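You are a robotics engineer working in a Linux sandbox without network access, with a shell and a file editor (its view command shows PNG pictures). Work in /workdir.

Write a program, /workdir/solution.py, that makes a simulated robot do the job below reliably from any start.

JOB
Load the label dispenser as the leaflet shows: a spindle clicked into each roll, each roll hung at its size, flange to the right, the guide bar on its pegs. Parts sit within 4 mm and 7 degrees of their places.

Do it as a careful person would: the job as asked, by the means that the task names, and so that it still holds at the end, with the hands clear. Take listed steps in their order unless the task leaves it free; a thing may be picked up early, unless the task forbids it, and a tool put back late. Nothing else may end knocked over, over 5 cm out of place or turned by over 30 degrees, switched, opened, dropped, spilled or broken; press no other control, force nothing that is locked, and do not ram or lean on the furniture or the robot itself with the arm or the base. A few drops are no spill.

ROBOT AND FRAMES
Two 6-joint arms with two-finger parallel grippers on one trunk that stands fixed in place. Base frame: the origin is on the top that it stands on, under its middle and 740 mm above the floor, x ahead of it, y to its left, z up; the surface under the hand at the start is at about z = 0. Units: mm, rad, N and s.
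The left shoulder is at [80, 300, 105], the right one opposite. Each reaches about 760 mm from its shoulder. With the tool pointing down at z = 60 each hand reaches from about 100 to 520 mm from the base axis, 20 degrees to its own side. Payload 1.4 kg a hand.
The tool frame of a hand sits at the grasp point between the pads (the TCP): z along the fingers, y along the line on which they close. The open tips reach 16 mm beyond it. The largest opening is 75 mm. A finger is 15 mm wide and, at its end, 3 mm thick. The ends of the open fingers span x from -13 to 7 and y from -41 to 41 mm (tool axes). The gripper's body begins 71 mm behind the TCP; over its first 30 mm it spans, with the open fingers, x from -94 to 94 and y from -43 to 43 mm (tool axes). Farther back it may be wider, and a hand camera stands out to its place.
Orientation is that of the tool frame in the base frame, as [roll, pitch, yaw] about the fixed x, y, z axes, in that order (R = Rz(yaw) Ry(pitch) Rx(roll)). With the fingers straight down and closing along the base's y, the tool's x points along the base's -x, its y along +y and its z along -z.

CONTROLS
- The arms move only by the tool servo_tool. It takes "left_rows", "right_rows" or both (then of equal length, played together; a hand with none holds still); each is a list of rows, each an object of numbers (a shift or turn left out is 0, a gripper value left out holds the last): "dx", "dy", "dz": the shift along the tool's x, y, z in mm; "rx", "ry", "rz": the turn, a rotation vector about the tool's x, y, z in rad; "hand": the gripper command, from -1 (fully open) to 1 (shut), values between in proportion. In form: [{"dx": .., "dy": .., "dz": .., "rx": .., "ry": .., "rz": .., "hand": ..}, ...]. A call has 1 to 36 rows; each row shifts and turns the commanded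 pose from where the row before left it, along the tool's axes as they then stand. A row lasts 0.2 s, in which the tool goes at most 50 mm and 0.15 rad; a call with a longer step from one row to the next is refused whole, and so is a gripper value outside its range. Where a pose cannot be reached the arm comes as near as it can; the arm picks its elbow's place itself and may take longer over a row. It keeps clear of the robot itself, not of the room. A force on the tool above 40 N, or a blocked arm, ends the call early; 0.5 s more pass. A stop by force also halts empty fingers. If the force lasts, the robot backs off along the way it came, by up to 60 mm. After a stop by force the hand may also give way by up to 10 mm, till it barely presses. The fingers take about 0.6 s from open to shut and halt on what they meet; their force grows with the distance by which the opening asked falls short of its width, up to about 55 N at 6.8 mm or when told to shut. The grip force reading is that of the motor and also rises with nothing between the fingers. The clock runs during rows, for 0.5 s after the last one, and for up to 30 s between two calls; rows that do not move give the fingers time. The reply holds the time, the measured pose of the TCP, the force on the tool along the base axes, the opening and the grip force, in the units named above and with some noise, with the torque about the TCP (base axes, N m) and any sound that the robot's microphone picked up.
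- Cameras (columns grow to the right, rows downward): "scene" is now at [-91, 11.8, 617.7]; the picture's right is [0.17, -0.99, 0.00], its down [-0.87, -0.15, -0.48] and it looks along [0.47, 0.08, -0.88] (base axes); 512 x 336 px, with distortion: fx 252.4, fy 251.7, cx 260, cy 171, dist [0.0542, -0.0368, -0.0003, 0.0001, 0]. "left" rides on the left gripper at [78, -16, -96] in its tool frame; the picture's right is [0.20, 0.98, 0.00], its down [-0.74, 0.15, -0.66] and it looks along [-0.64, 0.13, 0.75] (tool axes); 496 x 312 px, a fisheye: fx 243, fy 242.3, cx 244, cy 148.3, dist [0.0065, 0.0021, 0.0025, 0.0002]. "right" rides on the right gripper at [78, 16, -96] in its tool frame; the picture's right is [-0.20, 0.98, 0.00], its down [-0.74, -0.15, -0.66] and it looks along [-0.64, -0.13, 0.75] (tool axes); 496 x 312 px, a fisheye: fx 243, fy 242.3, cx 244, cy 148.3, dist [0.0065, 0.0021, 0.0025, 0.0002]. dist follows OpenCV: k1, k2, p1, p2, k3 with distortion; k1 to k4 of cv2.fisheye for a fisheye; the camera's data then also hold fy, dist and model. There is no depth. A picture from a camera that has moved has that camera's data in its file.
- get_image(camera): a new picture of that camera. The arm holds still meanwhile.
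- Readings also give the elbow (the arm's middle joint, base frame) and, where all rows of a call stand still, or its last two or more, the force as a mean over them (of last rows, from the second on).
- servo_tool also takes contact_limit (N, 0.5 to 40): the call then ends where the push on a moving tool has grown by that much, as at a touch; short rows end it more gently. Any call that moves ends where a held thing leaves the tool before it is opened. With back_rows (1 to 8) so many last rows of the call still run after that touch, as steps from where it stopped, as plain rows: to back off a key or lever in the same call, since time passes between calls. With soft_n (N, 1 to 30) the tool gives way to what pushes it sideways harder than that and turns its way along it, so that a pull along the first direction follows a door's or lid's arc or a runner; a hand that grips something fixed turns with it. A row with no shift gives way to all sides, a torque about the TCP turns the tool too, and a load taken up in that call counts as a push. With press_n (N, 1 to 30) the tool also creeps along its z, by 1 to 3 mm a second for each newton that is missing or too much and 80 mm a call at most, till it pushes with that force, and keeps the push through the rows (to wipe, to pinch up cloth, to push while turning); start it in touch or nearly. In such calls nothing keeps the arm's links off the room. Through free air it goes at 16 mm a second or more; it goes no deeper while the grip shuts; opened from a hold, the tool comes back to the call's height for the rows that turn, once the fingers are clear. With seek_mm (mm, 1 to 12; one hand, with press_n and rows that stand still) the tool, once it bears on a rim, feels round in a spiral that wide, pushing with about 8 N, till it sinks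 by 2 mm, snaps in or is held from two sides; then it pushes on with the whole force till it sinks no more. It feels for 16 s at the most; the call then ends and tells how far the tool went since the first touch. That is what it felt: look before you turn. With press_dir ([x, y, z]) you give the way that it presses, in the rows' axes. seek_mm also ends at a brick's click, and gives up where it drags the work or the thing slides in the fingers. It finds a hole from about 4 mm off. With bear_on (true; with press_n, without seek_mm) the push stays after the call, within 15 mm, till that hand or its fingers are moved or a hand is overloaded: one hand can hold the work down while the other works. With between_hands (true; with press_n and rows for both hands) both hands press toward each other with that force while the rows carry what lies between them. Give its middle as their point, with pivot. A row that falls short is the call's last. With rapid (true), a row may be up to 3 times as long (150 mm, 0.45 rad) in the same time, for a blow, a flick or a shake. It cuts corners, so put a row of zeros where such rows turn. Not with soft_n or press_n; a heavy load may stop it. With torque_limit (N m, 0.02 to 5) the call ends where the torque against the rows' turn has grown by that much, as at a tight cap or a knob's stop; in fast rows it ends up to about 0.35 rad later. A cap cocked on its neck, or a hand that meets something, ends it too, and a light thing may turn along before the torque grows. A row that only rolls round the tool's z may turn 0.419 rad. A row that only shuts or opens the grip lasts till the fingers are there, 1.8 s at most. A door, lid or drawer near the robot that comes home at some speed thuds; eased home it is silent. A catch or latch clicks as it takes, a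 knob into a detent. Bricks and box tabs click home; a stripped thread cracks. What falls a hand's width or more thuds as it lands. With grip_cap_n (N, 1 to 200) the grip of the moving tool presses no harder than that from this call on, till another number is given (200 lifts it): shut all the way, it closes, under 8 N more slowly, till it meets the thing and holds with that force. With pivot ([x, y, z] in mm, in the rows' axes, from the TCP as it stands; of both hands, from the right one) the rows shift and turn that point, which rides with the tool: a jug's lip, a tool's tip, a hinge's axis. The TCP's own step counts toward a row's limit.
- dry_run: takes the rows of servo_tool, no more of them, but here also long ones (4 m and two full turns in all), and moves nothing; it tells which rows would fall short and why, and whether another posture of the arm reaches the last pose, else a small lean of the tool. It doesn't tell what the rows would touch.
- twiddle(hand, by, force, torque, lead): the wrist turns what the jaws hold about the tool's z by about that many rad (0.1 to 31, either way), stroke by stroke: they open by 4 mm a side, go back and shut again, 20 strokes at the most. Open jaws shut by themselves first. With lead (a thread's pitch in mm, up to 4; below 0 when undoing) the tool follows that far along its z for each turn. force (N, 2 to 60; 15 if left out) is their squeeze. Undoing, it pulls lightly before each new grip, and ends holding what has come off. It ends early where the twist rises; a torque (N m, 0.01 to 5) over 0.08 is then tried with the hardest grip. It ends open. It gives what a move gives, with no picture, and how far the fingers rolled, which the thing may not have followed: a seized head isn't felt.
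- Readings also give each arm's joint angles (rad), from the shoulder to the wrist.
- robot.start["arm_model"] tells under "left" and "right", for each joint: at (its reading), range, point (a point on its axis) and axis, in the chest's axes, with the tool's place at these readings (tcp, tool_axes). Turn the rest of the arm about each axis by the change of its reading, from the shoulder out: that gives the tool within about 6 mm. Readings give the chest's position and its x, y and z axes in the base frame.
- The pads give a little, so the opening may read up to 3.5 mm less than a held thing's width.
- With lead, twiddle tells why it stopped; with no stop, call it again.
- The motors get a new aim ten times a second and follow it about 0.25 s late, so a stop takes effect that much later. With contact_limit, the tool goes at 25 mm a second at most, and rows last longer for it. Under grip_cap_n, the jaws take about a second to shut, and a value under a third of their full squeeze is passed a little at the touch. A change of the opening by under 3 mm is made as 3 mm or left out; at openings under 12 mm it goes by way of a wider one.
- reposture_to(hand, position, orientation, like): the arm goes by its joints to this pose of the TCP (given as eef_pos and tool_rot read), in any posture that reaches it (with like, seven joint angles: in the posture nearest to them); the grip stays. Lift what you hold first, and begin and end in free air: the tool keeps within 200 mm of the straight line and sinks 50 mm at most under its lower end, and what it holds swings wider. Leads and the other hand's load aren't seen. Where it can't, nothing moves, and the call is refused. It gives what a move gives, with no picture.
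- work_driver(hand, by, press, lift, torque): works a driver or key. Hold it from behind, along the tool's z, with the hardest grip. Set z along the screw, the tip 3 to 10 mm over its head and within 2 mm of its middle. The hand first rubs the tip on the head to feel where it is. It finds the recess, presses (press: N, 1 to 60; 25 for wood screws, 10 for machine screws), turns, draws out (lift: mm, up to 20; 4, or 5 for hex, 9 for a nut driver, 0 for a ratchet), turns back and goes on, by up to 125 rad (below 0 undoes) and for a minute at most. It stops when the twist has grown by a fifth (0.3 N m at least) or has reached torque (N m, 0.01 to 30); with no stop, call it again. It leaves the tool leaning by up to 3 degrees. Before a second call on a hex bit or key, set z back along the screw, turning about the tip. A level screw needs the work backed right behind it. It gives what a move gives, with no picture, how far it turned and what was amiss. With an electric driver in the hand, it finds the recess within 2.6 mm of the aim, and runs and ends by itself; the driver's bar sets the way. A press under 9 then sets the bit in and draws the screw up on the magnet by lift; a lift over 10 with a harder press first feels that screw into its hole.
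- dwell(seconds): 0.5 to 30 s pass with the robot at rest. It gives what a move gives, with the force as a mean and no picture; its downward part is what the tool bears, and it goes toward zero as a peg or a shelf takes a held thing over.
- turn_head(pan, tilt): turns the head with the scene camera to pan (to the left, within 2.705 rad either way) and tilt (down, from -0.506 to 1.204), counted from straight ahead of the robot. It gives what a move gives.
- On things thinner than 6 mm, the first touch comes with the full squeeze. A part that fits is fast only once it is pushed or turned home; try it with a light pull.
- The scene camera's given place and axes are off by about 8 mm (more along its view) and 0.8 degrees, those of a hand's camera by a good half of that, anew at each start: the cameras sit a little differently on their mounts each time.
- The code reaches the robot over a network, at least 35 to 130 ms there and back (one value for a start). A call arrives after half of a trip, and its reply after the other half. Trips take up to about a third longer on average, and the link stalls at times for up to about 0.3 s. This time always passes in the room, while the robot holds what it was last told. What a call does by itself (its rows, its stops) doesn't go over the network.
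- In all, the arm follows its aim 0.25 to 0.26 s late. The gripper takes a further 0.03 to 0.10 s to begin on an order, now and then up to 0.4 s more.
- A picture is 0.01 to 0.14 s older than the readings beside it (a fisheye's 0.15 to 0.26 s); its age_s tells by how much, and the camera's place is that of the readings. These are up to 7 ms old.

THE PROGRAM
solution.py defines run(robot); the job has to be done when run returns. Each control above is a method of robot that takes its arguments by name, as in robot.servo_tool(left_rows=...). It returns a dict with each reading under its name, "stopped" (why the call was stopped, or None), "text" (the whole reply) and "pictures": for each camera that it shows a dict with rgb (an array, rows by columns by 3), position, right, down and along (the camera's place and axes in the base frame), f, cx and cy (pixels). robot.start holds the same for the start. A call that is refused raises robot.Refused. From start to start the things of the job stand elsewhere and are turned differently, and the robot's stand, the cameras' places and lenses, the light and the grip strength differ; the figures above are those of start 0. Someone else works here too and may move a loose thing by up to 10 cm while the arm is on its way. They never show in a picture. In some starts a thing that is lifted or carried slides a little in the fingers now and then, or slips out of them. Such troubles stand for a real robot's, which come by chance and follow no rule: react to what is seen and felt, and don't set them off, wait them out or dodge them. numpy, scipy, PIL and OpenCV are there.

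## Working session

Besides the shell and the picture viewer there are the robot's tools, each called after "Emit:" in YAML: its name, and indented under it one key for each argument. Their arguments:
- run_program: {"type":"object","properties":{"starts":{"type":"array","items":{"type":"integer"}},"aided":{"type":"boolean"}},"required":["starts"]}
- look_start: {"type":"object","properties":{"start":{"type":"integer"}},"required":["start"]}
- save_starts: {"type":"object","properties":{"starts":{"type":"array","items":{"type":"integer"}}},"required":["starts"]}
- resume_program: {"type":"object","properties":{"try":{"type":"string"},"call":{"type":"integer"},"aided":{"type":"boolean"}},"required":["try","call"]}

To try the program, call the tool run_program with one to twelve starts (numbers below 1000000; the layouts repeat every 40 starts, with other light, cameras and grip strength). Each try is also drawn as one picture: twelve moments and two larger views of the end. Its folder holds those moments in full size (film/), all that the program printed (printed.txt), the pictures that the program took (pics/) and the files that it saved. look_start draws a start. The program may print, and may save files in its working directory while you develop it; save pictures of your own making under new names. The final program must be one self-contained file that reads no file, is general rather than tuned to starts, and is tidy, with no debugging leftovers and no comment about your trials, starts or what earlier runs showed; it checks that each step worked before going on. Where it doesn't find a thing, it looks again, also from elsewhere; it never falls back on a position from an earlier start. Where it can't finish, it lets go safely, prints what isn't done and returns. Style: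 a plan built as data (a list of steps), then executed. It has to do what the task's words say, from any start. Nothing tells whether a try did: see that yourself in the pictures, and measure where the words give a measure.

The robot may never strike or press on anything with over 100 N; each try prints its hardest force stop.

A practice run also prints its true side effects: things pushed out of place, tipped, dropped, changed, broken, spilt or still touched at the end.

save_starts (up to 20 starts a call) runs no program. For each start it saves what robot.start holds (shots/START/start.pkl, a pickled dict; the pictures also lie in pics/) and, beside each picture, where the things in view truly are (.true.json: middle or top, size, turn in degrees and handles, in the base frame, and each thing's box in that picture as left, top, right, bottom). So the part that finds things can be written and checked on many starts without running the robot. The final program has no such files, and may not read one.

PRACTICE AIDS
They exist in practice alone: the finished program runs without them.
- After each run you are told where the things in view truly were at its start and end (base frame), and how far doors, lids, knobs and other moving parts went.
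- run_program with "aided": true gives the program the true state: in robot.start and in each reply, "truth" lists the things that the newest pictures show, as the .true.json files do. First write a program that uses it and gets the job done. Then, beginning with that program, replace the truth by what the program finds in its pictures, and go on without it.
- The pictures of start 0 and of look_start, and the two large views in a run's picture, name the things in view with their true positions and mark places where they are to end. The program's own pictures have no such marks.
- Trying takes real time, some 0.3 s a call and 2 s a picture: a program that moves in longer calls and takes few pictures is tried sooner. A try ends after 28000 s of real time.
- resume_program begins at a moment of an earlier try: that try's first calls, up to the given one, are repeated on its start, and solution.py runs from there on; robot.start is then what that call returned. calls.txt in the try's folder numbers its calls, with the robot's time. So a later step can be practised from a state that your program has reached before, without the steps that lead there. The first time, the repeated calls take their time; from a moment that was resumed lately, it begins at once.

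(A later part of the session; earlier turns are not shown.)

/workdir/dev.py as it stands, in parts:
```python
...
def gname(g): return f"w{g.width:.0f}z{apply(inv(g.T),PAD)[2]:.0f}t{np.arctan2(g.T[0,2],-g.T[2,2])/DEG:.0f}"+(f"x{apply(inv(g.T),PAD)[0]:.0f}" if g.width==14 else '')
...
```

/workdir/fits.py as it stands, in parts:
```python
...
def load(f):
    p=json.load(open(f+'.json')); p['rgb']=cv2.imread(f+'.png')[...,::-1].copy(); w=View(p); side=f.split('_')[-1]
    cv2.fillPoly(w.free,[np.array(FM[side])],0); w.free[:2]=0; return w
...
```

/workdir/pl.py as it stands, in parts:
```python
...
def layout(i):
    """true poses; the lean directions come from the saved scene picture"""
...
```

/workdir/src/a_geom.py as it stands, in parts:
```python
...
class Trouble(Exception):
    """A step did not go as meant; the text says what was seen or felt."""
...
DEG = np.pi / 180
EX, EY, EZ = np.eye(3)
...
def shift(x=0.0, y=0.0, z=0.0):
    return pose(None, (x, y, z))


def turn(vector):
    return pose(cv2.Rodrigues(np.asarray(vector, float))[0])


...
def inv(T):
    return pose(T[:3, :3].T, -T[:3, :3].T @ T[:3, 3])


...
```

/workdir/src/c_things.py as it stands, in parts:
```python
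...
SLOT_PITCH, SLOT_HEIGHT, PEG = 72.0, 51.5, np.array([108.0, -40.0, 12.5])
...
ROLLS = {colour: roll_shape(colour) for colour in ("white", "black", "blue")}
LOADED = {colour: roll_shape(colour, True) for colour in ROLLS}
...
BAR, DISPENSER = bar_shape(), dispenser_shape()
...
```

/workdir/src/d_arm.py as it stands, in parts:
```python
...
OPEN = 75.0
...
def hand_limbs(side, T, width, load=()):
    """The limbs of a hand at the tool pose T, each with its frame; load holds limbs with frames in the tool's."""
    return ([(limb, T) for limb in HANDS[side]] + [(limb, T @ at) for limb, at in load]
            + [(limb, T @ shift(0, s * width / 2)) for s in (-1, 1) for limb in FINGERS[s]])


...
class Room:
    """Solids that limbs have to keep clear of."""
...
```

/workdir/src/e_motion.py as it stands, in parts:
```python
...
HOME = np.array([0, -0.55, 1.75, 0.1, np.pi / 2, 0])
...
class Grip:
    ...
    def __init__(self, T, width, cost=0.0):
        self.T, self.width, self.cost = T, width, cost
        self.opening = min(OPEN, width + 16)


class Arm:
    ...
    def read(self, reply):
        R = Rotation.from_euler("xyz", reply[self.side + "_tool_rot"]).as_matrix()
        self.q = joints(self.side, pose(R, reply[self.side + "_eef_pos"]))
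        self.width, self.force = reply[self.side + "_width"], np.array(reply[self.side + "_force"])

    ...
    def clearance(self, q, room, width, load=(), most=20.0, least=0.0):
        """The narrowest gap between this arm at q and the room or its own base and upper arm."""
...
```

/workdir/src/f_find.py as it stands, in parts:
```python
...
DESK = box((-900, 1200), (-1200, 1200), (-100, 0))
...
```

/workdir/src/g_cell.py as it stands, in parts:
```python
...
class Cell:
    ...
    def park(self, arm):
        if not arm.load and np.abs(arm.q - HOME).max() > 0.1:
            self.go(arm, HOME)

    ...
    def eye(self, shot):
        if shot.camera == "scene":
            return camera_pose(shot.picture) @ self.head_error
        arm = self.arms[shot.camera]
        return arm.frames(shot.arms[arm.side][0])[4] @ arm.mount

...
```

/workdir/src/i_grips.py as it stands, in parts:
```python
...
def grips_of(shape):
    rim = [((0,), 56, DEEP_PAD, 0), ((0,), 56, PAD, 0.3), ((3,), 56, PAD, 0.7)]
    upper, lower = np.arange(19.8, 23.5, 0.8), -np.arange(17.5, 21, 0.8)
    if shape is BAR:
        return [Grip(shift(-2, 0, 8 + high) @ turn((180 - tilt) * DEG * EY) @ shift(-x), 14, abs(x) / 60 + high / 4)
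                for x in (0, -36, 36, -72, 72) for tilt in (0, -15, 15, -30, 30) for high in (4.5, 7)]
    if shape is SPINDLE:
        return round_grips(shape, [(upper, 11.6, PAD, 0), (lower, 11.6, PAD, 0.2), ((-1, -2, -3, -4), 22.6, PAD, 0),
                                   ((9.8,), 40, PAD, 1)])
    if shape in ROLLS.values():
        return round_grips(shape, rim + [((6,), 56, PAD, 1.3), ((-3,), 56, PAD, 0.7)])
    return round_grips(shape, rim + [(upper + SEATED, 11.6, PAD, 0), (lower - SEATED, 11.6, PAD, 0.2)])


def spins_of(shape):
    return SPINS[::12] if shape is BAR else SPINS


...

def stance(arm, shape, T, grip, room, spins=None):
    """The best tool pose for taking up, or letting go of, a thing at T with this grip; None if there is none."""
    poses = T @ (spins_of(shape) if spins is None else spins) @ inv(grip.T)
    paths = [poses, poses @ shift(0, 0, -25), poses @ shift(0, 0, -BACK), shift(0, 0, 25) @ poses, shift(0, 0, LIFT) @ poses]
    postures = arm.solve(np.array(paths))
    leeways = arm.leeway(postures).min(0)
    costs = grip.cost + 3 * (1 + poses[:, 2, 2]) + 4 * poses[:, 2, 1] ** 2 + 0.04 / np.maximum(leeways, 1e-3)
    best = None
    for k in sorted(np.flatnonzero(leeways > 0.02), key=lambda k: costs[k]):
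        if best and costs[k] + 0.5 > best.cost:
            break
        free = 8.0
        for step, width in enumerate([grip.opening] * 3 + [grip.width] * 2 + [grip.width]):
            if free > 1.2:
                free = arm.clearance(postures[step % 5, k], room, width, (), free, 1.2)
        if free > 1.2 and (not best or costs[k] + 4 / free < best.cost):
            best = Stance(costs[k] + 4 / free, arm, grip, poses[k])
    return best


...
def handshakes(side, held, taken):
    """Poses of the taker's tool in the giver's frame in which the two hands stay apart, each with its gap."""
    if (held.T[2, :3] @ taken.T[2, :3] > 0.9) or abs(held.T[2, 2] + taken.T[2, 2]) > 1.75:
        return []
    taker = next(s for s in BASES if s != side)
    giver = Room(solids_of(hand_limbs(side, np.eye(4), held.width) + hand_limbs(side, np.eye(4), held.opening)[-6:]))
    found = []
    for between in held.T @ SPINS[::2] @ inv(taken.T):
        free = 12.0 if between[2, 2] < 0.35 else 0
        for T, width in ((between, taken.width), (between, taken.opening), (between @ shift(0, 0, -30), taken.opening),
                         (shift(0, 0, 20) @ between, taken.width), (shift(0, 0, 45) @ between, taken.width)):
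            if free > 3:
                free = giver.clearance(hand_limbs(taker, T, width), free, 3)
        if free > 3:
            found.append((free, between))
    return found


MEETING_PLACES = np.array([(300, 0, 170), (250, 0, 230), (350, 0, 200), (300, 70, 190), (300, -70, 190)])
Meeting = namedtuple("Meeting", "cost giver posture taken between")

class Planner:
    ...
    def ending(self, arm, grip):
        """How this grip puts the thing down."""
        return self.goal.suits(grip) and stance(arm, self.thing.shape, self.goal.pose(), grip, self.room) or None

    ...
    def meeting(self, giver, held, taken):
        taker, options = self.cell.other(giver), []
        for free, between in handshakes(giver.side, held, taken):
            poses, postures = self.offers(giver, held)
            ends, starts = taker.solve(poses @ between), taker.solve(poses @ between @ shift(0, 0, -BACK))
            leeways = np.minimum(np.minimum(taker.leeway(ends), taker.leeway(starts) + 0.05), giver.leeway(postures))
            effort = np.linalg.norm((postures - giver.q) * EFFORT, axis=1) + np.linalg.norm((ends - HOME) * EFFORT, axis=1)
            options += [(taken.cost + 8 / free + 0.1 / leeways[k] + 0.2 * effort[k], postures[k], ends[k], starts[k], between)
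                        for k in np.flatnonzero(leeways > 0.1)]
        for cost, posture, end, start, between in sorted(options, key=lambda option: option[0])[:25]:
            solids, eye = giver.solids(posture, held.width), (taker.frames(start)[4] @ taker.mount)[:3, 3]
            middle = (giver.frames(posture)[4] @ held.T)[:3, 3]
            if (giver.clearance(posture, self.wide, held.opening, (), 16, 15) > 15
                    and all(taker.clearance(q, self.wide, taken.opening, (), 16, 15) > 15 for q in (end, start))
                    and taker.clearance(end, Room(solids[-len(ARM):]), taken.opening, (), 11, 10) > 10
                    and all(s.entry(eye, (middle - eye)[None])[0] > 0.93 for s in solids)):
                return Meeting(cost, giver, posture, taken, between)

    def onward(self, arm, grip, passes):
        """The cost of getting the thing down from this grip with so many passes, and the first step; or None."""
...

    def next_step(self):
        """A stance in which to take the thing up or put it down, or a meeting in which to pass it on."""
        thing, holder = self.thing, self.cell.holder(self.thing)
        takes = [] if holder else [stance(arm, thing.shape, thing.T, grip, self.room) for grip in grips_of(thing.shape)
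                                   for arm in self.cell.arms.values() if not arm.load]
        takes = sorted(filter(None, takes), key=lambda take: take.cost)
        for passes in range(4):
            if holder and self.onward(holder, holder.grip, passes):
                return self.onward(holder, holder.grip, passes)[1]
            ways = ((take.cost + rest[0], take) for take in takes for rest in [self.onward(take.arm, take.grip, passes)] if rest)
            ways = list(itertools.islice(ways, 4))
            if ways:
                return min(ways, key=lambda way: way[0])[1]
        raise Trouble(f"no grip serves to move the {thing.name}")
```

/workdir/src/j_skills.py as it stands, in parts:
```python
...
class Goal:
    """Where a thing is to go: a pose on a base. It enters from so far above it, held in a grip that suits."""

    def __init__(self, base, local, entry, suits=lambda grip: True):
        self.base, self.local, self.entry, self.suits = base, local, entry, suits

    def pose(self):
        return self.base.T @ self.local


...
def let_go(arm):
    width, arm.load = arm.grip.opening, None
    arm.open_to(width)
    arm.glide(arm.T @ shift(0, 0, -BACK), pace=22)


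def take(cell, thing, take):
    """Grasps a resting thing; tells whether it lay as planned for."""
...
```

```bash
cd /workdir; cat dev.py mock.py pl.py dry.py mk.sh bld.sh
```

```text
import pickle,json,os,sys,glob,time
np.set_printoptions(precision=2, suppress=True, linewidth=170)
def start(i): return pickle.load(open(f'/workdir/shots/{i}/start.pkl','rb'))
def truth(i,cam='scene'): return json.load(open(f'/workdir/shots/{i}/pics/000_{cam}.true.json'))['things']
def picture(f):
    f=f[:-4] if f.endswith('.png') else f
    p=json.load(open(f+'.json')); p['rgb']=cv2.imread(f+'.png')[...,::-1].copy(); return p
def draw(view,shape,T,s=3,im=None,col=(0,255,0),raw=None):
    if im is None: im=cv2.resize(np.clip(view.rgb,0,255).astype(np.uint8)[...,::-1],None,fx=s,fy=s,interpolation=cv2.INTER_CUBIC)
    P=apply(T,shape.outline(apply(inv(T),view.T[:3,3]))[:,:3]); P=P[view.shows(P)]
    for u in view.pixels(P): cv2.circle(im,tuple(((u+.5)*s-.5).round().astype(int).tolist()),1 if s>2 else 0,col,-1)
    return im
def crop(view,shape,T,s=6,w=50,h=42,both=True):
    u=view.pixels(T[:3,3]).round().astype(int); u=np.clip(u,[w,h],view.size-[w,h])
    a=cv2.resize(np.clip(view.rgb,0,255).astype(np.uint8)[...,::-1],None,fx=s,fy=s,interpolation=cv2.INTER_CUBIC); b=draw(view,shape,T,s,a.copy())
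    return np.vstack([i[(u[1]-h)*s:(u[1]+h)*s,(u[0]-w)*s:(u[0]+w)*s] for i in ((a,b) if both else (b,))])
def grid(ims,cols):
    h=max(i.shape[0] for i in ims); w=max(i.shape[1] for i in ims)
    ims=[cv2.copyMakeBorder(i,0,h-i.shape[0],0,w-i.shape[1],0) for i in ims]
    while len(ims)%cols: ims.append(np.zeros_like(ims[0]))
    return np.vstack([np.hstack(ims[i:i+cols]) for i in range(0,len(ims),cols)])
sys.path.insert(0,'/workdir')
def trace(*a):
    a=[x() if callable(x) else x for x in a]
    print(*[round(x,2) if isinstance(x,float) else x for x in a])
def dump(cell,name,**more):
    d=dict(arms={s:{k:v for k,v in vars(a).items() if k not in('robot','load')}|{'load':a.load and a.load.name} for s,a in cell.arms.items()},
      things=[(t.name,shape_name(t.shape),{k:v for k,v in vars(t).items() if k not in('name','shape')}) for t in cell.things],fences=[f.corners for f in cell.fences],
      rest={k:v for k,v in vars(cell).items() if k not in('robot','arms','things','fences')},**more)
    pickle.dump(d,open(name,'wb'))
def shapes():
    return dict(SPINDLE=SPINDLE,LB=LOADING_BLOCK,SB=SPINDLE_BLOCK,BAR=BAR,D=DISPENSER,CONE=CONE,DISH=DISH,**ROLLS,**{'L'+k:v for k,v in LOADED.items()})
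def shape_name(s): return [k for k,v in shapes().items() if v is s][0]
def undump(name,robot=None):
    d=pickle.load(open(name,'rb')); c=Cell.__new__(Cell); c.robot=robot; vars(c).update(d['rest']); c.fences=[Solid(f) for f in d['fences']]; c.things=[]; c.arms={}
    for n,s,v in d['things']:
        t=Thing(n,shapes()[s],v['T']); vars(t).update(v); c.things.append(t)
    for s,v in d['arms'].items():
        a=Arm.__new__(Arm); vars(a).update(v); a.robot=robot; a.load=a.load and c[a.load]; c.arms[s]=a
    return c,d
def gname(g): return f"w{g.width:.0f}z{apply(inv(g.T),PAD)[2]:.0f}t{np.arctan2(g.T[0,2],-g.T[2,2])/DEG:.0f}"+(f"x{apply(inv(g.T),PAD)[0]:.0f}" if g.width==14 else '')
def say(cell,thing,step):
    if isinstance(step,Meeting): return f"pass>{cell.other(step.giver).side[0].upper()} {gname(step.taken)} c{step.cost:.1f}"
    return f"{'put' if cell.holder(thing) else 'take'} {step.arm.side[0].upper()} {gname(step.grip)} tilt{angle_between(step.T[:3,2],-EZ)/DEG:.0f} c{step.cost:.1f}"
class Mock:
    """kinematic stand-in: readings follow the rows exactly"""
    def __init__(s,i):
        s.start=start(i); s.t=0; s.calls=0; s.pics=0
        s.T={k:pose(Rotation.from_euler('xyz',s.start[k+'_tool_rot']).as_matrix(),s.start[k+'_eef_pos']) for k in BASES}; s.w={k:75. for k in BASES}
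    def reply(s):
        r=dict(stopped=None,text='',time_s=s.t)
        for k,T in s.T.items(): r.update({k+'_tool_rot':Rotation.from_matrix(T[:3,:3]).as_euler('xyz'),k+'_eef_pos':T[:3,3].copy(),k+'_width':s.w[k],k+'_force':[0,0,0]})
        return r
    def servo_tool(s,left_rows=(),right_rows=(),**o):
        for k,rows in (('left',left_rows),('right',right_rows)):
            for r in rows:
                d=np.array([r.get(x,0) for x in ROW_KEYS]); s.T[k]=s.T[k]@nudge(np.eye(4),d)
                if 'hand' in r: s.w[k]=(1-r['hand'])*37.5
        s.t+=.5+.2*max(len(left_rows),len(right_rows)); s.calls+=1
        return s.reply()
    def get_image(s,camera): s.pics+=1; return dict(pictures=s.start['pictures'])
    def turn_head(s,**k): pass
exec(open('/workdir/mock.py').read())
sys.path.insert(0,'/workdir')
from tab import things as alltruth
def layout(i):
    """true poses; the lean directions come from the saved scene picture"""
    f=f'/workdir/lay/{i}.pkl'
    r=Mock(i)
    if os.path.exists(f): c=undump(f,r)[0]
    else:
        c=Cell(r); sh=Shot('scene',r.start['pictures']['scene'],{s:(a.q,75) for s,a in c.arms.items()}); c.fences=fences(c.view(sh)); c.fences[1]=box((-400,900),(640,900),(0,900))
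        c.things=[]; rolls=list(ROLLS); T=alltruth(i)
        for t in T:
            P=shift(*t['centre'])@turn(t['yaw']*DEG*EZ); n=t['name']
            if n=='dispenser base': c.things.append(Thing('dispenser',DISPENSER,P@shift(0,12.5,-32)))
            if 'block' in n: c.things.append(Thing(n,LOADING_BLOCK if n[0]=='l' else SPINDLE_BLOCK,P@shift(0,0,-9)@turn(np.pi/2*EZ)))
            if n=='guide bar': c.things.append(Thing(n,BAR,P))
            if 'cone' in n: c.things.append(Thing(n,CONE if 'holder' in n else DISH,P))
        for t in T:
            p=np.array(t['centre'],float); n=t['name']
            if n=='label roll':
                k=rolls.pop(0); B=Room(c.solids()); opts=[frame(p,heading(a,t['tilt']*DEG)) for a in around(72)]
                P=max(opts,key=lambda P:B.clearance([(l,P) for l in limbs_of(ROLLS[k])],99,-99)); c.things.append(Thing(k+' roll',ROLLS[k],P))
            if n=='roll spindle':
                w=c.view(sh); opts=[frame(p,heading(a,t['tilt']*DEG)) for a in around(36)]
                P=max(opts,key=lambda P:match(w,SPINDLE,P,25)[0]); c.things.append(Thing('spindle',SPINDLE,P))
        os.makedirs('/workdir/lay',exist_ok=True); dump(c,f)
    for a in c.arms.values(): a.move([HOME])
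    for t in c.things: t.near=True
    return c
exec(open('/workdir/mock.py').read())
sys.path.insert(0,'/workdir')
from tab import things as alltruth
def layout(i):
    """true poses; the lean directions come from the saved scene picture"""
    f=f'/workdir/lay/{i}.pkl'
    r=Mock(i)
    if os.path.exists(f): c=undump(f,r)[0]
    else:
        c=Cell(r); sh=Shot('scene',r.start['pictures']['scene'],{s:(a.q,75) for s,a in c.arms.items()}); c.fences=fences(c.view(sh)); c.fences[1]=box((-400,900),(640,900),(0,900))
        c.things=[]; rolls=list(ROLLS); T=alltruth(i)
        for t in T:
            P=shift(*t['centre'])@turn(t['yaw']*DEG*EZ); n=t['name']
            if n=='dispenser base': c.things.append(Thing('dispenser',DISPENSER,P@shift(0,12.5,-32)))
            if 'block' in n: c.things.append(Thing(n,LOADING_BLOCK if n[0]=='l' else SPINDLE_BLOCK,P@shift(0,0,-9)@turn(np.pi/2*EZ)))
            if n=='guide bar': c.things.append(Thing(n,BAR,P))
            if 'cone' in n: c.things.append(Thing(n,CONE if 'holder' in n else DISH,P))
        for t in T:
            p=np.array(t['centre'],float); n=t['name']
            if n=='label roll':
                k=rolls.pop(0); B=Room(c.solids()); opts=[frame(p,heading(a,t['tilt']*DEG)) for a in around(72)]
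                P=max(opts,key=lambda P:B.clearance([(l,P) for l in limbs_of(ROLLS[k])],99,-99)); c.things.append(Thing(k+' roll',ROLLS[k],P))
            if n=='roll spindle':
                w=c.view(sh); opts=[frame(p,heading(a,t['tilt']*DEG)) for a in around(36)]
                P=max(opts,key=lambda P:match(w,SPINDLE,P,25)[0]); c.things.append(Thing('spindle',SPINDLE,P))
        os.makedirs('/workdir/lay',exist_ok=True); dump(c,f)
    for a in c.arms.values(): a.move([HOME])
    for t in c.things: t.near=True
    return c
def dry(c,thing,goal):
    out=[]
    for _ in range(8):
        try: step=Planner(c,thing,goal).next_step()
        except Trouble as e: out.append('FAIL'); break
        out.append(say(c,thing,step))
        try:
            if isinstance(step,Meeting):
                g=step.giver; t=c.other(g); c.park(t); c.go(g,step.posture); t.open_to(step.taken.opening); T=g.T@step.between; c.go(t,t.solve(T@shift(0,0,-BACK))); t.glide(T); t.open_to(step.taken.width); t.load,t.grip=thing,step.taken; let_go(g); c.park(g)
            elif not c.holder(thing):
                a=step.arm; a.open_to(step.grip.opening); hover(c,a,step.T@shift(0,0,-BACK)); a.glide(step.T); a.open_to(step.grip.width); a.load,a.grip=thing,step.grip; a.glide(shift(0,0,LIFT)@a.T)
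            else:
                a=step.arm; hover(c,a,shift(0,0,LIFT)@step.T); a.glide(step.T); thing.T=a.T@a.grip.T; let_go(a); break
        except Trouble as e: out.append('FAIL '+str(e)); break
    for a in c.arms.values(): a.load=None; a.move([HOME])
    thing.T=goal.pose(); return ' > '.join(out)
for i in map(int,sys.argv[1:]):
    c=layout(i); t0=time.time(); print('==',i)
    LB=c['loading block']; D=c['dispenser']
    for k,colour in enumerate(ROLLS):
        r=c[colour+' roll']; holes=[shift(x,0,28) for x in (0,-80,80)]
        free=[h for h in holes if all(norm((t.T-LB.T@h)[:2,3])>59 for t in c.things if t.shape in ROLLS.values() and t is not r)] or holes
        print(' roll',dry(c,r,Goal(LB,free[0],8)),round(time.time()-t0)); r.T=frame(r.T[:3,3],EZ)
        s=c['spindle']; print(' spin',round(s.T[2,2],1),dry(c,s,Goal(r,shift(0,0,5),40)),round(time.time()-t0)); c.things.remove(s); r.shape=LOADED[colour]
        print(' hang',dry(c,r,Goal(D,shift(72*k-72,0,SLOT_HEIGHT)@turn(np.pi/2*EY),42)),round(time.time()-t0))
    print(' bar',dry(c,c['guide bar'],Goal(D,shift(0,-40,18.5),25)),round(time.time()-t0))
#!/bin/bash
# dev: run a script after the sources
cat /workdir/src/*.py /workdir/dev.py "$1" > /tmp/t_$$.py; shift; OMP_NUM_THREADS=1 OPENBLAS_NUM_THREADS=1 python3 /tmp/t_$$.py "$@"
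#!/bin/bash
cat /workdir/src/*.py /workdir/dev.py "$@" > /workdir/solution.py; python3 -m py_compile /workdir/solution.py
```

View /workdir/start0/pics/000_scene.png

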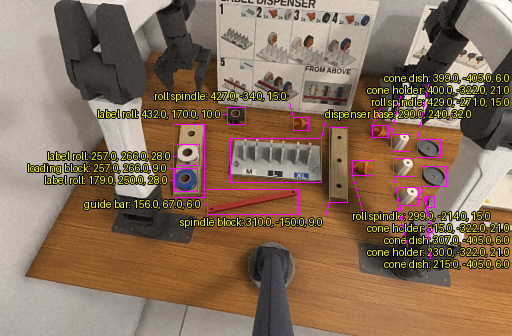

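```bash
cd /workdir; ls v | head -80; ls runs; cat tab.py; python3 - <<'E'
import json
for t in json.load(open('shots/0/pics/000_scene.true.json'))['things']: print({k:v for k,v in t.items() if k!='box'})
E
```

```text
a.png
b.png
m0.png
m1.png
002_start1
004_start0
005_start0
006_start0
007_start1
007_start10
007_start34
008_start3
008_start5
009_start0
009_start21
010_start0
010_start21
import json,sys
def things(i):
    out=[]
    for c in ('scene','left','right'):
        for t in json.load(open(f'/workdir/shots/{i}/pics/000_{c}.true.json'))['things']:
            if not any(t['name']==u['name'] and t['centre']==u['centre'] for u in out): out.append(t)
    return out
if __name__=='__main__':
  for i in range(40):
    T=things(i)
    s=f'{i:2d} '
    for n,a in (('dispenser base','D'),('loading block','LB'),('spindle block','SB'),('guide bar','G'),('label roll','r'),('roll spindle','s')):
        for t in T:
            if t['name']==n:
                c=t['centre']
                s+=f"{a}({c[0]:.0f},{c[1]:.0f}"+(f",{c[2]:.0f}" if a in 'rs' else '')+(f" y{t['yaw']:.0f}" if a!='r' and (a!='s' or t['tilt']) else '')+(f" t{t['tilt']}" if t['tilt'] else '')+') '
    print(s)
  print({t['name'] for i in range(40) for t in things(i)})
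  print({(t['name'],tuple(t['size'])) for i in range(40) for t in things(i)})
{'name': 'dispenser base', 'centre': [290.0, 24.0, 32.0], 'size': [250.0, 115.0, 63.0], 'yaw': -86.0, 'tilt': 0, 'foot_top_z': [0.0, 63.0]}
{'name': 'label roll', 'centre': [257.0, 266.0, 28.0], 'size': [56.0, 55.0, 20.0], 'yaw': -78.0, 'tilt': 0, 'foot_top_z': [18.0, 38.0]}
{'name': 'label roll', 'centre': [432.0, 170.0, 10.0], 'size': [56.0, 55.0, 20.0], 'yaw': 10.0, 'tilt': 0, 'foot_top_z': [0.0, 20.0]}
{'name': 'label roll', 'centre': [179.0, 250.0, 28.0], 'size': [56.0, 55.0, 20.0], 'yaw': 22.0, 'tilt': 0, 'foot_top_z': [18.0, 38.0]}
{'name': 'guide bar', 'centre': [156.0, 67.0, 6.0], 'size': [236.0, 14.0, 12.0], 'yaw': 112.0, 'tilt': 0, 'foot_top_z': [0.0, 12.0]}
{'name': 'roll spindle', 'centre': [299.0, -214.0, 15.0], 'size': [40.0, 40.0, 51.0], 'yaw': 105.0, 'tilt': 67, 'foot_top_z': [-17.0, 46.0]}
{'name': 'roll spindle', 'centre': [429.0, -271.0, 15.0], 'size': [40.0, 40.0, 51.0], 'yaw': -68.0, 'tilt': 67, 'foot_top_z': [-17.0, 46.0]}
{'name': 'roll spindle', 'centre': [427.0, -34.0, 15.0], 'size': [40.0, 40.0, 51.0], 'yaw': -33.0, 'tilt': 67, 'foot_top_z': [-17.0, 46.0]}
{'name': 'cone holder', 'centre': [400.0, -322.0, 21.0], 'size': [35.0, 33.0, 42.0], 'yaw': -90.0, 'tilt': 0, 'foot_top_z': [0.0, 42.0]}
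{'name': 'cone holder', 'centre': [315.0, -322.0, 21.0], 'size': [35.0, 33.0, 42.0], 'yaw': -90.0, 'tilt': 0, 'foot_top_z': [0.0, 42.0]}
{'name': 'cone dish', 'centre': [399.0, -405.0, 6.0], 'size': [58.0, 58.0, 11.0], 'yaw': -90.0, 'tilt': 0, 'foot_top_z': [0.0, 11.0]}
{'name': 'loading block', 'centre': [257.0, 266.0, 9.0], 'size': [66.0, 230.0, 18.0], 'yaw': -78.0, 'tilt': 0, 'foot_top_z': [0.0, 18.0]}
{'name': 'cone dish', 'centre': [307.0, -405.0, 6.0], 'size': [58.0, 58.0, 11.0], 'yaw': -90.0, 'tilt': 0, 'foot_top_z': [0.0, 11.0]}
{'name': 'cone holder', 'centre': [230.0, -322.0, 21.0], 'size': [35.0, 33.0, 42.0], 'yaw': -90.0, 'tilt': 0, 'foot_top_z': [0.0, 42.0]}
{'name': 'spindle block', 'centre': [310.0, -150.0, 9.0], 'size': [44.0, 230.0, 18.0], 'yaw': -90.0, 'tilt': 0, 'foot_top_z': [0.0, 18.0]}
{'name': 'cone dish', 'centre': [215.0, -405.0, 6.0], 'size': [58.0, 58.0, 11.0], 'yaw': -90.0, 'tilt': 0, 'foot_top_z': [0.0, 11.0]}
```

```bash
cd /workdir; cat > t.py <<'E'
ims=[cv2.imread(f'runs/004_start0/pics/{n}.png') for n in ('034_left','025_left')]
cv2.imwrite('v/a.png',np.vstack([cv2.resize(i,None,fx=2.4,fy=2.4,interpolation=cv2.INTER_CUBIC) for i in ims]))
E
./mk.sh t.py; ls runs/004_start0/pics/*.png | wc -l; tail -5 runs/010_start21/calls.txt | cut -c1-250
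```

```text
14
34 106.0 s servo_tool
35 106.1 s get_image
36 113.9 s servo_tool
37 113.9 s get_image
38 119.0 s servo_tool
```

View /workdir/v/a.png

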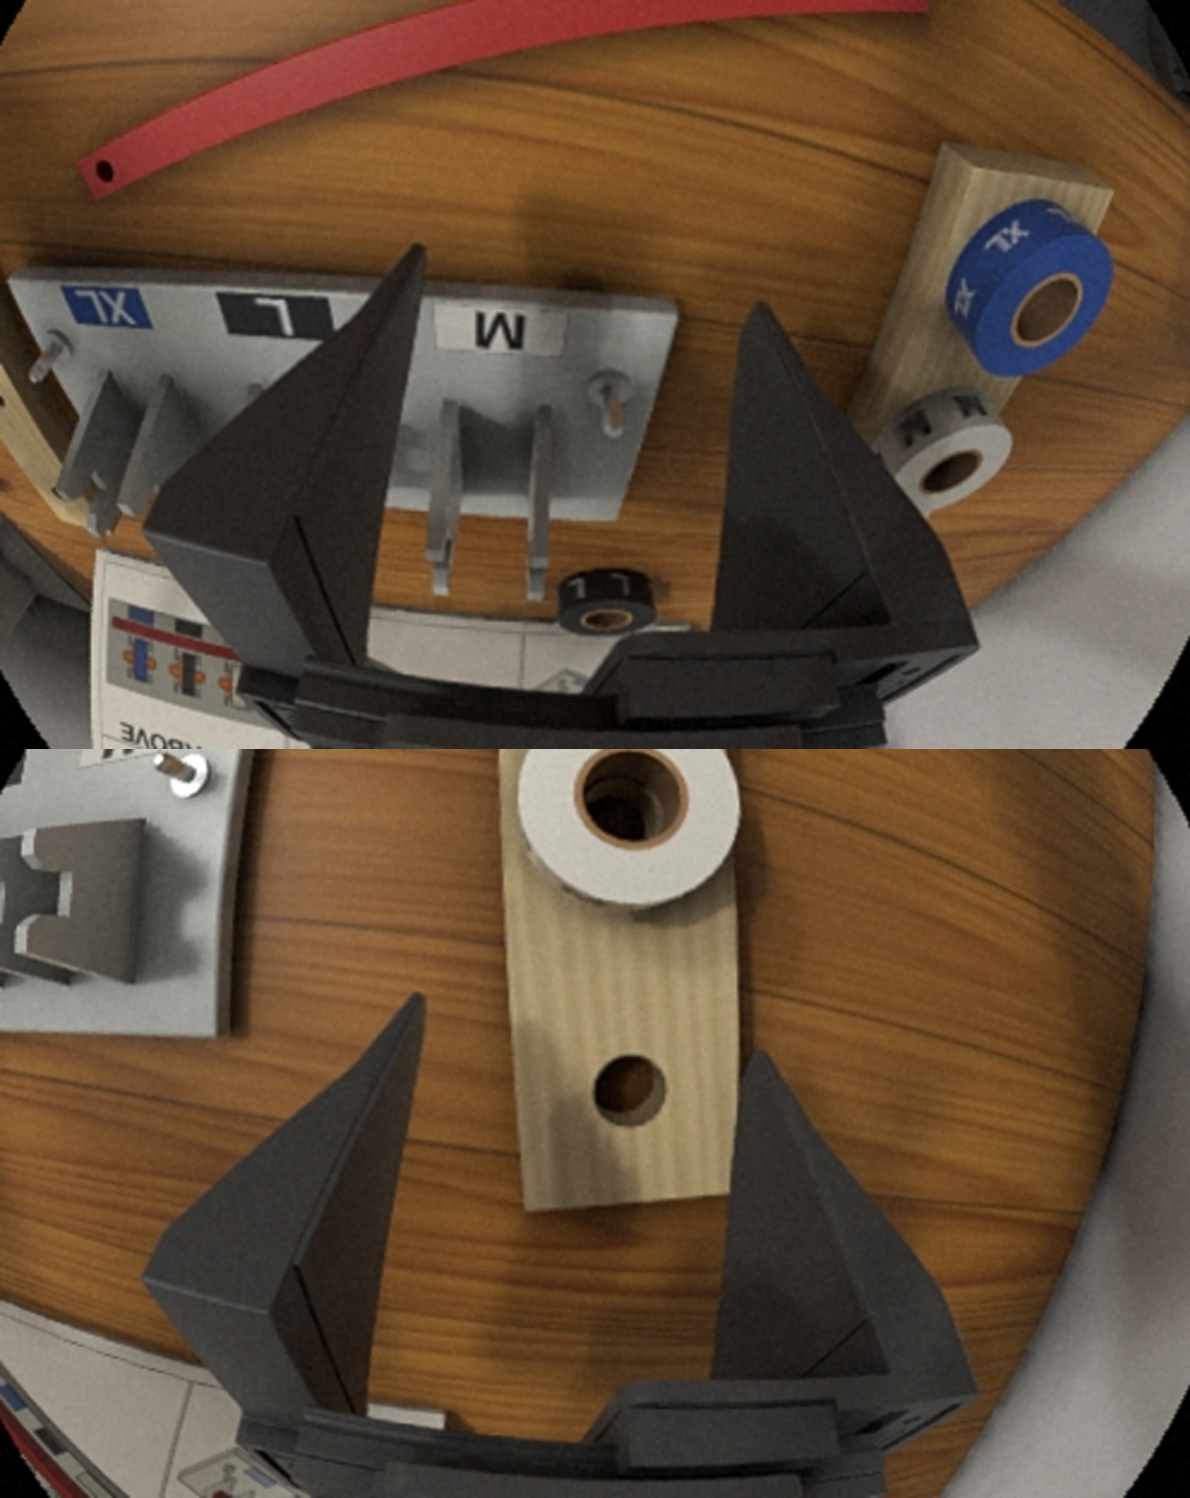

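```bash
cd /workdir; python3 - <<'E'
import re
def sub(f,a,b,n=1):
    s=open(f).read(); assert a in s,(f,a); open(f,'w').write(s.replace(a,b) if n==0 else s.replace(a,b,n))
sub('src/e_motion.py',"        self.opening = min(OPEN, width + 16)\n","        self.opening, self.release = min(OPEN, width + 16), width + 8\n")
sub('src/i_grips.py',"""abs(x) / 60 + high / 4)
                for x in (0, -36, 36, -72, 72) for tilt in (0, -15, 15, -30, 30) for high in (4.5, 7)]""",
"""high / 8)
                for x in (-50, -43, -36, -29, -22, 22, 29, 36, 43, 50) for tilt in (0, -15, 15) for high in (4, 6.5)]""")
sub('src/i_grips.py','''def stance(arm, shape, T, grip, room, spins=None):
    """The best tool pose for taking up, or letting go of, a thing at T with this grip; None if there is none."""
    poses = T @ (spins_of(shape) if spins is None else spins) @ inv(grip.T)''','''def stance(arm, shape, T, grip, opening, room):
    """The best tool pose for taking up, or letting go of, a thing at T with this grip; None if there is none."""
    poses = T @ spins_of(shape) @ inv(grip.T)''')
sub('src/i_grips.py',"[grip.opening] * 3 + [grip.width] * 2 + [grip.width]","[opening] * 3 + [grip.width] * 3")
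sub('src/i_grips.py',"hand_limbs(side, np.eye(4), held.opening)[-6:]","hand_limbs(side, np.eye(4), held.release)[-6:]")
sub('src/i_grips.py',"return self.goal.suits(grip) and stance(arm, self.thing.shape, self.goal.pose(), grip, self.room) or None","return stance(arm, self.thing.shape, self.goal.pose(), grip, grip.release, self.room)")
sub('src/i_grips.py',"giver.clearance(posture, self.wide, held.opening,","giver.clearance(posture, self.wide, held.release,")
s=open('src/i_grips.py').read()
s=s[:s.index("    def next_step(self):")]+'''    def next_step(self):
        """A stance in which to take the thing up or put it down, or a meeting in which to pass it on."""
        thing, holder, ways = self.thing, self.cell.holder(self.thing), []
        takes = [] if holder else [stance(arm, thing.shape, thing.T, grip, grip.opening, self.room)
                                   for grip in grips_of(thing.shape) for arm in self.cell.arms.values() if not arm.load]
        takes = sorted(filter(None, takes), key=lambda take: take.cost)
        for passes in range(4):
            if holder:
                ways += filter(None, [self.onward(holder, holder.grip, passes)])
            rests = ((take, self.onward(take.arm, take.grip, passes)) for take in takes)
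            ways += itertools.islice(((take.cost + rest[0], take) for take, rest in rests if rest), 4)
            if ways and (passes or min(cost for cost, _ in ways) < 3 + PASS_COST):
                return min(ways, key=lambda way: way[0])[1]
        raise Trouble(f"no grip serves to move the {thing.name}")


'''
s=s.replace("taken.cost + 8 / free","PASS_COST / 2 + taken.cost + 8 / free").replace('Meeting = namedtuple(','PASS_COST = 3.0\nMeeting = namedtuple(')
open('src/i_grips.py','w').write(s)
sub('src/j_skills.py','''    """Where a thing is to go: a pose on a base. It enters from so far above it, held in a grip that suits."""

    def __init__(self, base, local, entry, suits=lambda grip: True):
        self.base, self.local, self.entry, self.suits = base, local, entry, suits
''','''    """Where a thing is to be let go: a pose on a base, which it enters from so far above."""

    def __init__(self, base, local, entry):
        self.base, self.local, self.entry = base, local, entry
''')
sub('src/j_skills.py',"width, arm.load = arm.grip.opening, None","width, arm.load = arm.grip.release, None")
sub('src/g_cell.py',"if not arm.load and np.abs(arm.q - HOME)","if np.abs(arm.q - HOME)")
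sub('dry.py',"shift(0,-40,18.5),25","shift(0,-40,31),14")
E
time ./mk.sh dry.py 0 3 9
```

```text
== 0
 roll take L w56z3t0 tilt0 c1.5 > put L w56z3t0 tilt0 c1.5 1
 spin 0.4 take R w12z23t-60 tilt9 c0.9 > put R w12z23t-60 tilt60 c2.2 1
 hang take L w12z23t15 tilt15 c1.1 > pass>R w56z1t75 c3.2 > put R w56z1t75 tilt15 c1.2 3
 roll take L w56z3t-15 tilt15 c2.1 > put L w56z3t-15 tilt15 c2.1 3
 spin 0.4 take R w12z23t-60 tilt7 c0.9 > put R w12z23t-60 tilt60 c2.2 3
 hang take L w12z21t0 tilt0 c0.7 > pass>R w56z3t90 c2.8 > put R w56z3t90 tilt15 c1.6 5
 roll take L w56z3t0 tilt0 c1.5 > put L w56z3t0 tilt0 c1.5 5
 spin 0.4 take L w12z21t45 tilt22 c1.1 > put L w12z21t45 tilt45 c1.8 5
 hang take L w12z21t0 tilt0 c0.7 > pass>R w56z3t90 c2.8 > put R w56z3t90 tilt0 c0.9 7
 bar FAIL 7
== 3
 roll take L w56z3t0 tilt0 c1.5 > put L w56z3t0 tilt0 c1.5 0
 spin 1.0 take R w12z23t-30 tilt30 c1.7 > put R w12z23t-30 tilt30 c1.2 1
 hang take L w12z21t0 tilt0 c0.7 > pass>R w56z3t90 c2.7 > put R w56z3t90 tilt15 c1.8 1
 roll take L w56z3t30 tilt16 c1.8 > put L w56z3t30 tilt30 c2.2 2
 spin 1.0 take R w12z23t-30 tilt30 c1.1 > put R w12z23t-30 tilt30 c1.2 2
 hang take L w12z21t0 tilt0 c0.7 > pass>R w56z3t90 c2.7 > put R w56z3t90 tilt0 c1.2 3
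 roll take L w56z3t0 tilt0 c1.6 > put L w56z3t0 tilt0 c1.5 3
 spin 1.0 take R w12z23t-30 tilt30 c1.1 > put R w12z23t-30 tilt30 c1.2 4
 hang take L w12z21t0 tilt0 c0.7 > pass>R w56z3t90 c2.7 > put R w56z3t90 tilt0 c0.9 5
 bar FAIL 5
== 9
 roll take L w56z3t0 tilt0 c1.5 > put L w56z3t0 tilt0 c1.5 1
 spin 0.4 take L w12z21t45 tilt23 c1.2 > put L w12z21t45 tilt45 c1.8 1
 hang take L w12z21t0 tilt0 c0.7 > pass>R w56z3t90 c2.8 > put R w56z3t90 tilt0 c1.0 3
 roll take L w56z3t30 tilt10 c2.1 > put L w56z3t30 tilt30 c2.2 3
 spin 1.0 take L w12z23t-30 tilt30 c1.1 > put L w12z23t-30 tilt30 c1.1 3
 hang take L w56z3t45 tilt45 c3.2 > put L w56z3t45 tilt45 c2.4 4
 roll take L w56z3t0 tilt0 c1.5 > put L w56z3t0 tilt0 c1.5 4
 spin 1.0 take L w12z21t30 tilt30 c1.8 > put L w12z21t30 tilt30 c1.2 4
 hang take L w56z3t45 tilt45 c2.8 > put L w56z3t45 tilt45 c2.4 5
 bar FAIL 5
real	0m17.023s
user	0m16.869s
sys	0m0.148s
```

```bash
cd /workdir; cat > t.py <<'E'
exec(open('pl.py').read())
c=layout(0); D=c['dispenser']; bar=c['guide bar']
for k,col in enumerate(ROLLS):
    r=c[col+' roll']; r.shape=LOADED[col]; r.T=D.T@shift(72*k-72,0,SLOT_HEIGHT)@turn(np.pi/2*EY)
room=c.room(bar)
for g in grips_of(BAR):
    o=[]
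    for h in (18.5,24,28,31,34):
        T=D.T@shift(0,-40,h)@inv(g.T)
        o.append([round(room.clearance(hand_limbs('left',T,w),9,-99),1) for w in (14,22)])
    tk=[stance(a,BAR,bar.T,g,g.opening,room) for a in c.arms.values()]
    if o[3][0]>-1: print(gname(g),np.array(o).ravel(),[t and round(t.cost,1) for t in tk])
E
./mk.sh t.py
```

```text
w14z6t0x-52 [ -9.3 -10.5  -5.4  -7.   -1.8  -3.3   0.2  -0.8   1.    0.2] [np.float64(1.8), np.float64(1.8)]
w14z3t-15x-38 [-4.4 -5.1 -2.  -2.1 -0.2 -1.6  0.2 -0.6  1.5 -0.6] [None, None]
w14z5t-15x-39 [-2.5 -3.4 -0.6 -2.7 -0.3 -1.3  0.9 -1.3  1.3 -0.2] [np.float64(2.8), np.float64(2.8)]
w14z6t0x20 [ -9.3 -10.5  -5.4  -7.   -1.8  -3.3   0.2  -0.8   1.    0.2] [np.float64(1.8), np.float64(1.9)]
w14z3t-15x34 [-4.4 -5.1 -2.  -2.1 -0.2 -1.6  0.2 -0.6  1.5 -0.6] [None, None]
w14z5t-15x33 [-2.5 -3.4 -0.6 -2.7 -0.3 -1.3  0.9 -1.3  1.3 -0.2] [np.float64(2.8), np.float64(2.8)]
```

```bash
cd /workdir; cat > t.py <<'E'
exec(open('pl.py').read())
c=layout(0); D=c['dispenser']; bar=c['guide bar']
for k,col in enumerate(ROLLS):
    r=c[col+' roll']; r.shape=LOADED[col]; r.T=D.T@shift(72*k-72,0,SLOT_HEIGHT)@turn(np.pi/2*EY)
room=c.room(bar)
for h in (18.5,28,33):
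  for high in (5,7):
   for tilt in (-25,-15,-8,0,15,30):
    best=[]
    for xs in (np.arange(-60,-14,2),np.arange(-104,-66,2)):
      o=[]
      for x in xs:
        g=shift(-2,0,8+high)@turn((180-tilt)*DEG*EY)@shift(-x)
        T=D.T@shift(0,-40,h)@inv(g)
        o.append((round(min(room.clearance(hand_limbs('left',shift(0,0,u)@T,w),9,-99) for w,u in ((14,0),(21,0),(21,12),(21,25))),1),int(x)))
      best.append(max(o))
    T=bar.T@inv(g)
    print(h,high,tilt,[(float(a),b) for a,b in best],round(Room([DESK]).clearance(hand_limbs('left',T,30)),1))
E
./mk.sh t.py
```

```text
18.5 5 -25 [(-4.7, -24), (-1.2, -100)] -0.5
18.5 5 -15 [(-4.0, -34), (-5.8, -104)] 0.8
18.5 5 -8 [(-5.6, -48), (-10.2, -88)] 1.8
18.5 5 0 [(-8.3, -58), (-10.4, -88)] 3.0
18.5 5 15 [(-10.7, -50), (-10.9, -70)] 2.3
18.5 5 30 [(-12.4, -20), (-12.1, -78)] 1.9
18.5 7 -25 [(-3.8, -24), (-0.6, -104)] 1.3
18.5 7 -15 [(-3.2, -34), (-5.2, -104)] 2.7
18.5 7 -8 [(-5.5, -46), (-9.9, -104)] 3.8
18.5 7 0 [(-8.0, -58), (-10.2, -76)] 5.0
18.5 7 15 [(-11.2, -50), (-10.8, -76)] 4.3
18.5 7 30 [(-12.5, -22), (-11.9, -78)] 3.6
28 5 -25 [(-1.3, -24), (1.7, -102)] -0.5
28 5 -15 [(-1.2, -34), (-3.0, -104)] 0.8
28 5 -8 [(-1.8, -42), (-5.9, -104)] 1.8
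28 5 0 [(-4.1, -54), (-9.0, -68)] 3.0
28 5 15 [(-10.3, -28), (-9.4, -76)] 2.3
28 5 30 [(-11.7, -60), (-11.3, -68)] 1.9
28 7 -25 [(-0.1, -26), (2.1, -102)] 1.3
28 7 -15 [(-0.7, -34), (-1.8, -104)] 2.7
28 7 -8 [(-1.3, -42), (-5.1, -104)] 3.8
28 7 0 [(-2.6, -48), (-9.0, -68)] 5.0
28 7 15 [(-10.2, -50), (-9.8, -78)] 4.3
28 7 30 [(-12.5, -22), (-11.3, -74)] 3.6
33 5 -25 [(0.7, -26), (3.2, -102)] -0.5
33 5 -15 [(0.7, -34), (-0.6, -104)] 0.8
33 5 -8 [(0.1, -42), (-4.7, -104)] 1.8
33 5 0 [(-0.2, -50), (-7.8, -104)] 3.0
33 5 15 [(-9.5, -16), (-9.3, -86)] 2.3
33 5 30 [(-11.7, -60), (-11.2, -68)] 1.9
33 7 -25 [(0.7, -24), (3.6, -102)] 1.3
33 7 -15 [(1.1, -34), (-0.1, -104)] 2.7
33 7 -8 [(0.6, -42), (-3.1, -104)] 3.8
33 7 0 [(0.2, -50), (-6.5, -104)] 5.0
33 7 15 [(-8.6, -52), (-8.2, -78)] 4.3
33 7 30 [(-11.6, -60), (-11.3, -74)] 3.6
```

```bash
cd /workdir; sed -i 's/for xs in (np.arange(-60,-14,2),np.arange(-104,-66,2))/for xs in (np.arange(60,86,2),np.arange(86,104,2))/; s/for tilt in (-25,-15,-8,0,15,30)/for tilt in (-15,0,15,30,40)/; s/for h in (18.5,28,33)/for h in (18.5,28)/' t.py; ./mk.sh t.py
```

```text
18.5 5 -15 [(-10.1, 64), (-6.1, 102)] 0.8
18.5 5 0 [(-10.0, 84), (0.5, 102)] 3.0
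18.5 5 15 [(-3.7, 84), (2.0, 102)] 2.3
18.5 5 30 [(-3.0, 84), (1.9, 102)] 1.9
18.5 5 40 [(-4.4, 84), (-2.9, 102)] -1.2
18.5 7 -15 [(-10.3, 64), (-6.6, 102)] 2.7
18.5 7 0 [(-10.0, 84), (1.5, 102)] 5.0
18.5 7 15 [(-3.3, 84), (2.5, 102)] 4.3
18.5 7 30 [(-2.7, 84), (3.2, 102)] 3.6
18.5 7 40 [(-2.8, 84), (-2.0, 100)] 0.3
28 5 -15 [(-8.6, 62), (-4.7, 102)] 0.8
28 5 0 [(-8.0, 84), (1.5, 102)] 3.0
28 5 15 [(-3.9, 84), (2.3, 102)] 2.3
28 5 30 [(-3.0, 84), (2.8, 102)] 1.9
28 5 40 [(-2.2, 84), (2.2, 96)] -1.2
28 7 -15 [(-7.7, 60), (-4.8, 102)] 2.7
28 7 0 [(-8.0, 84), (1.5, 102)] 5.0
28 7 15 [(-3.8, 84), (2.7, 102)] 4.3
28 7 30 [(-2.7, 84), (3.2, 102)] 3.6
28 7 40 [(-1.7, 84), (2.5, 94)] 0.3
```

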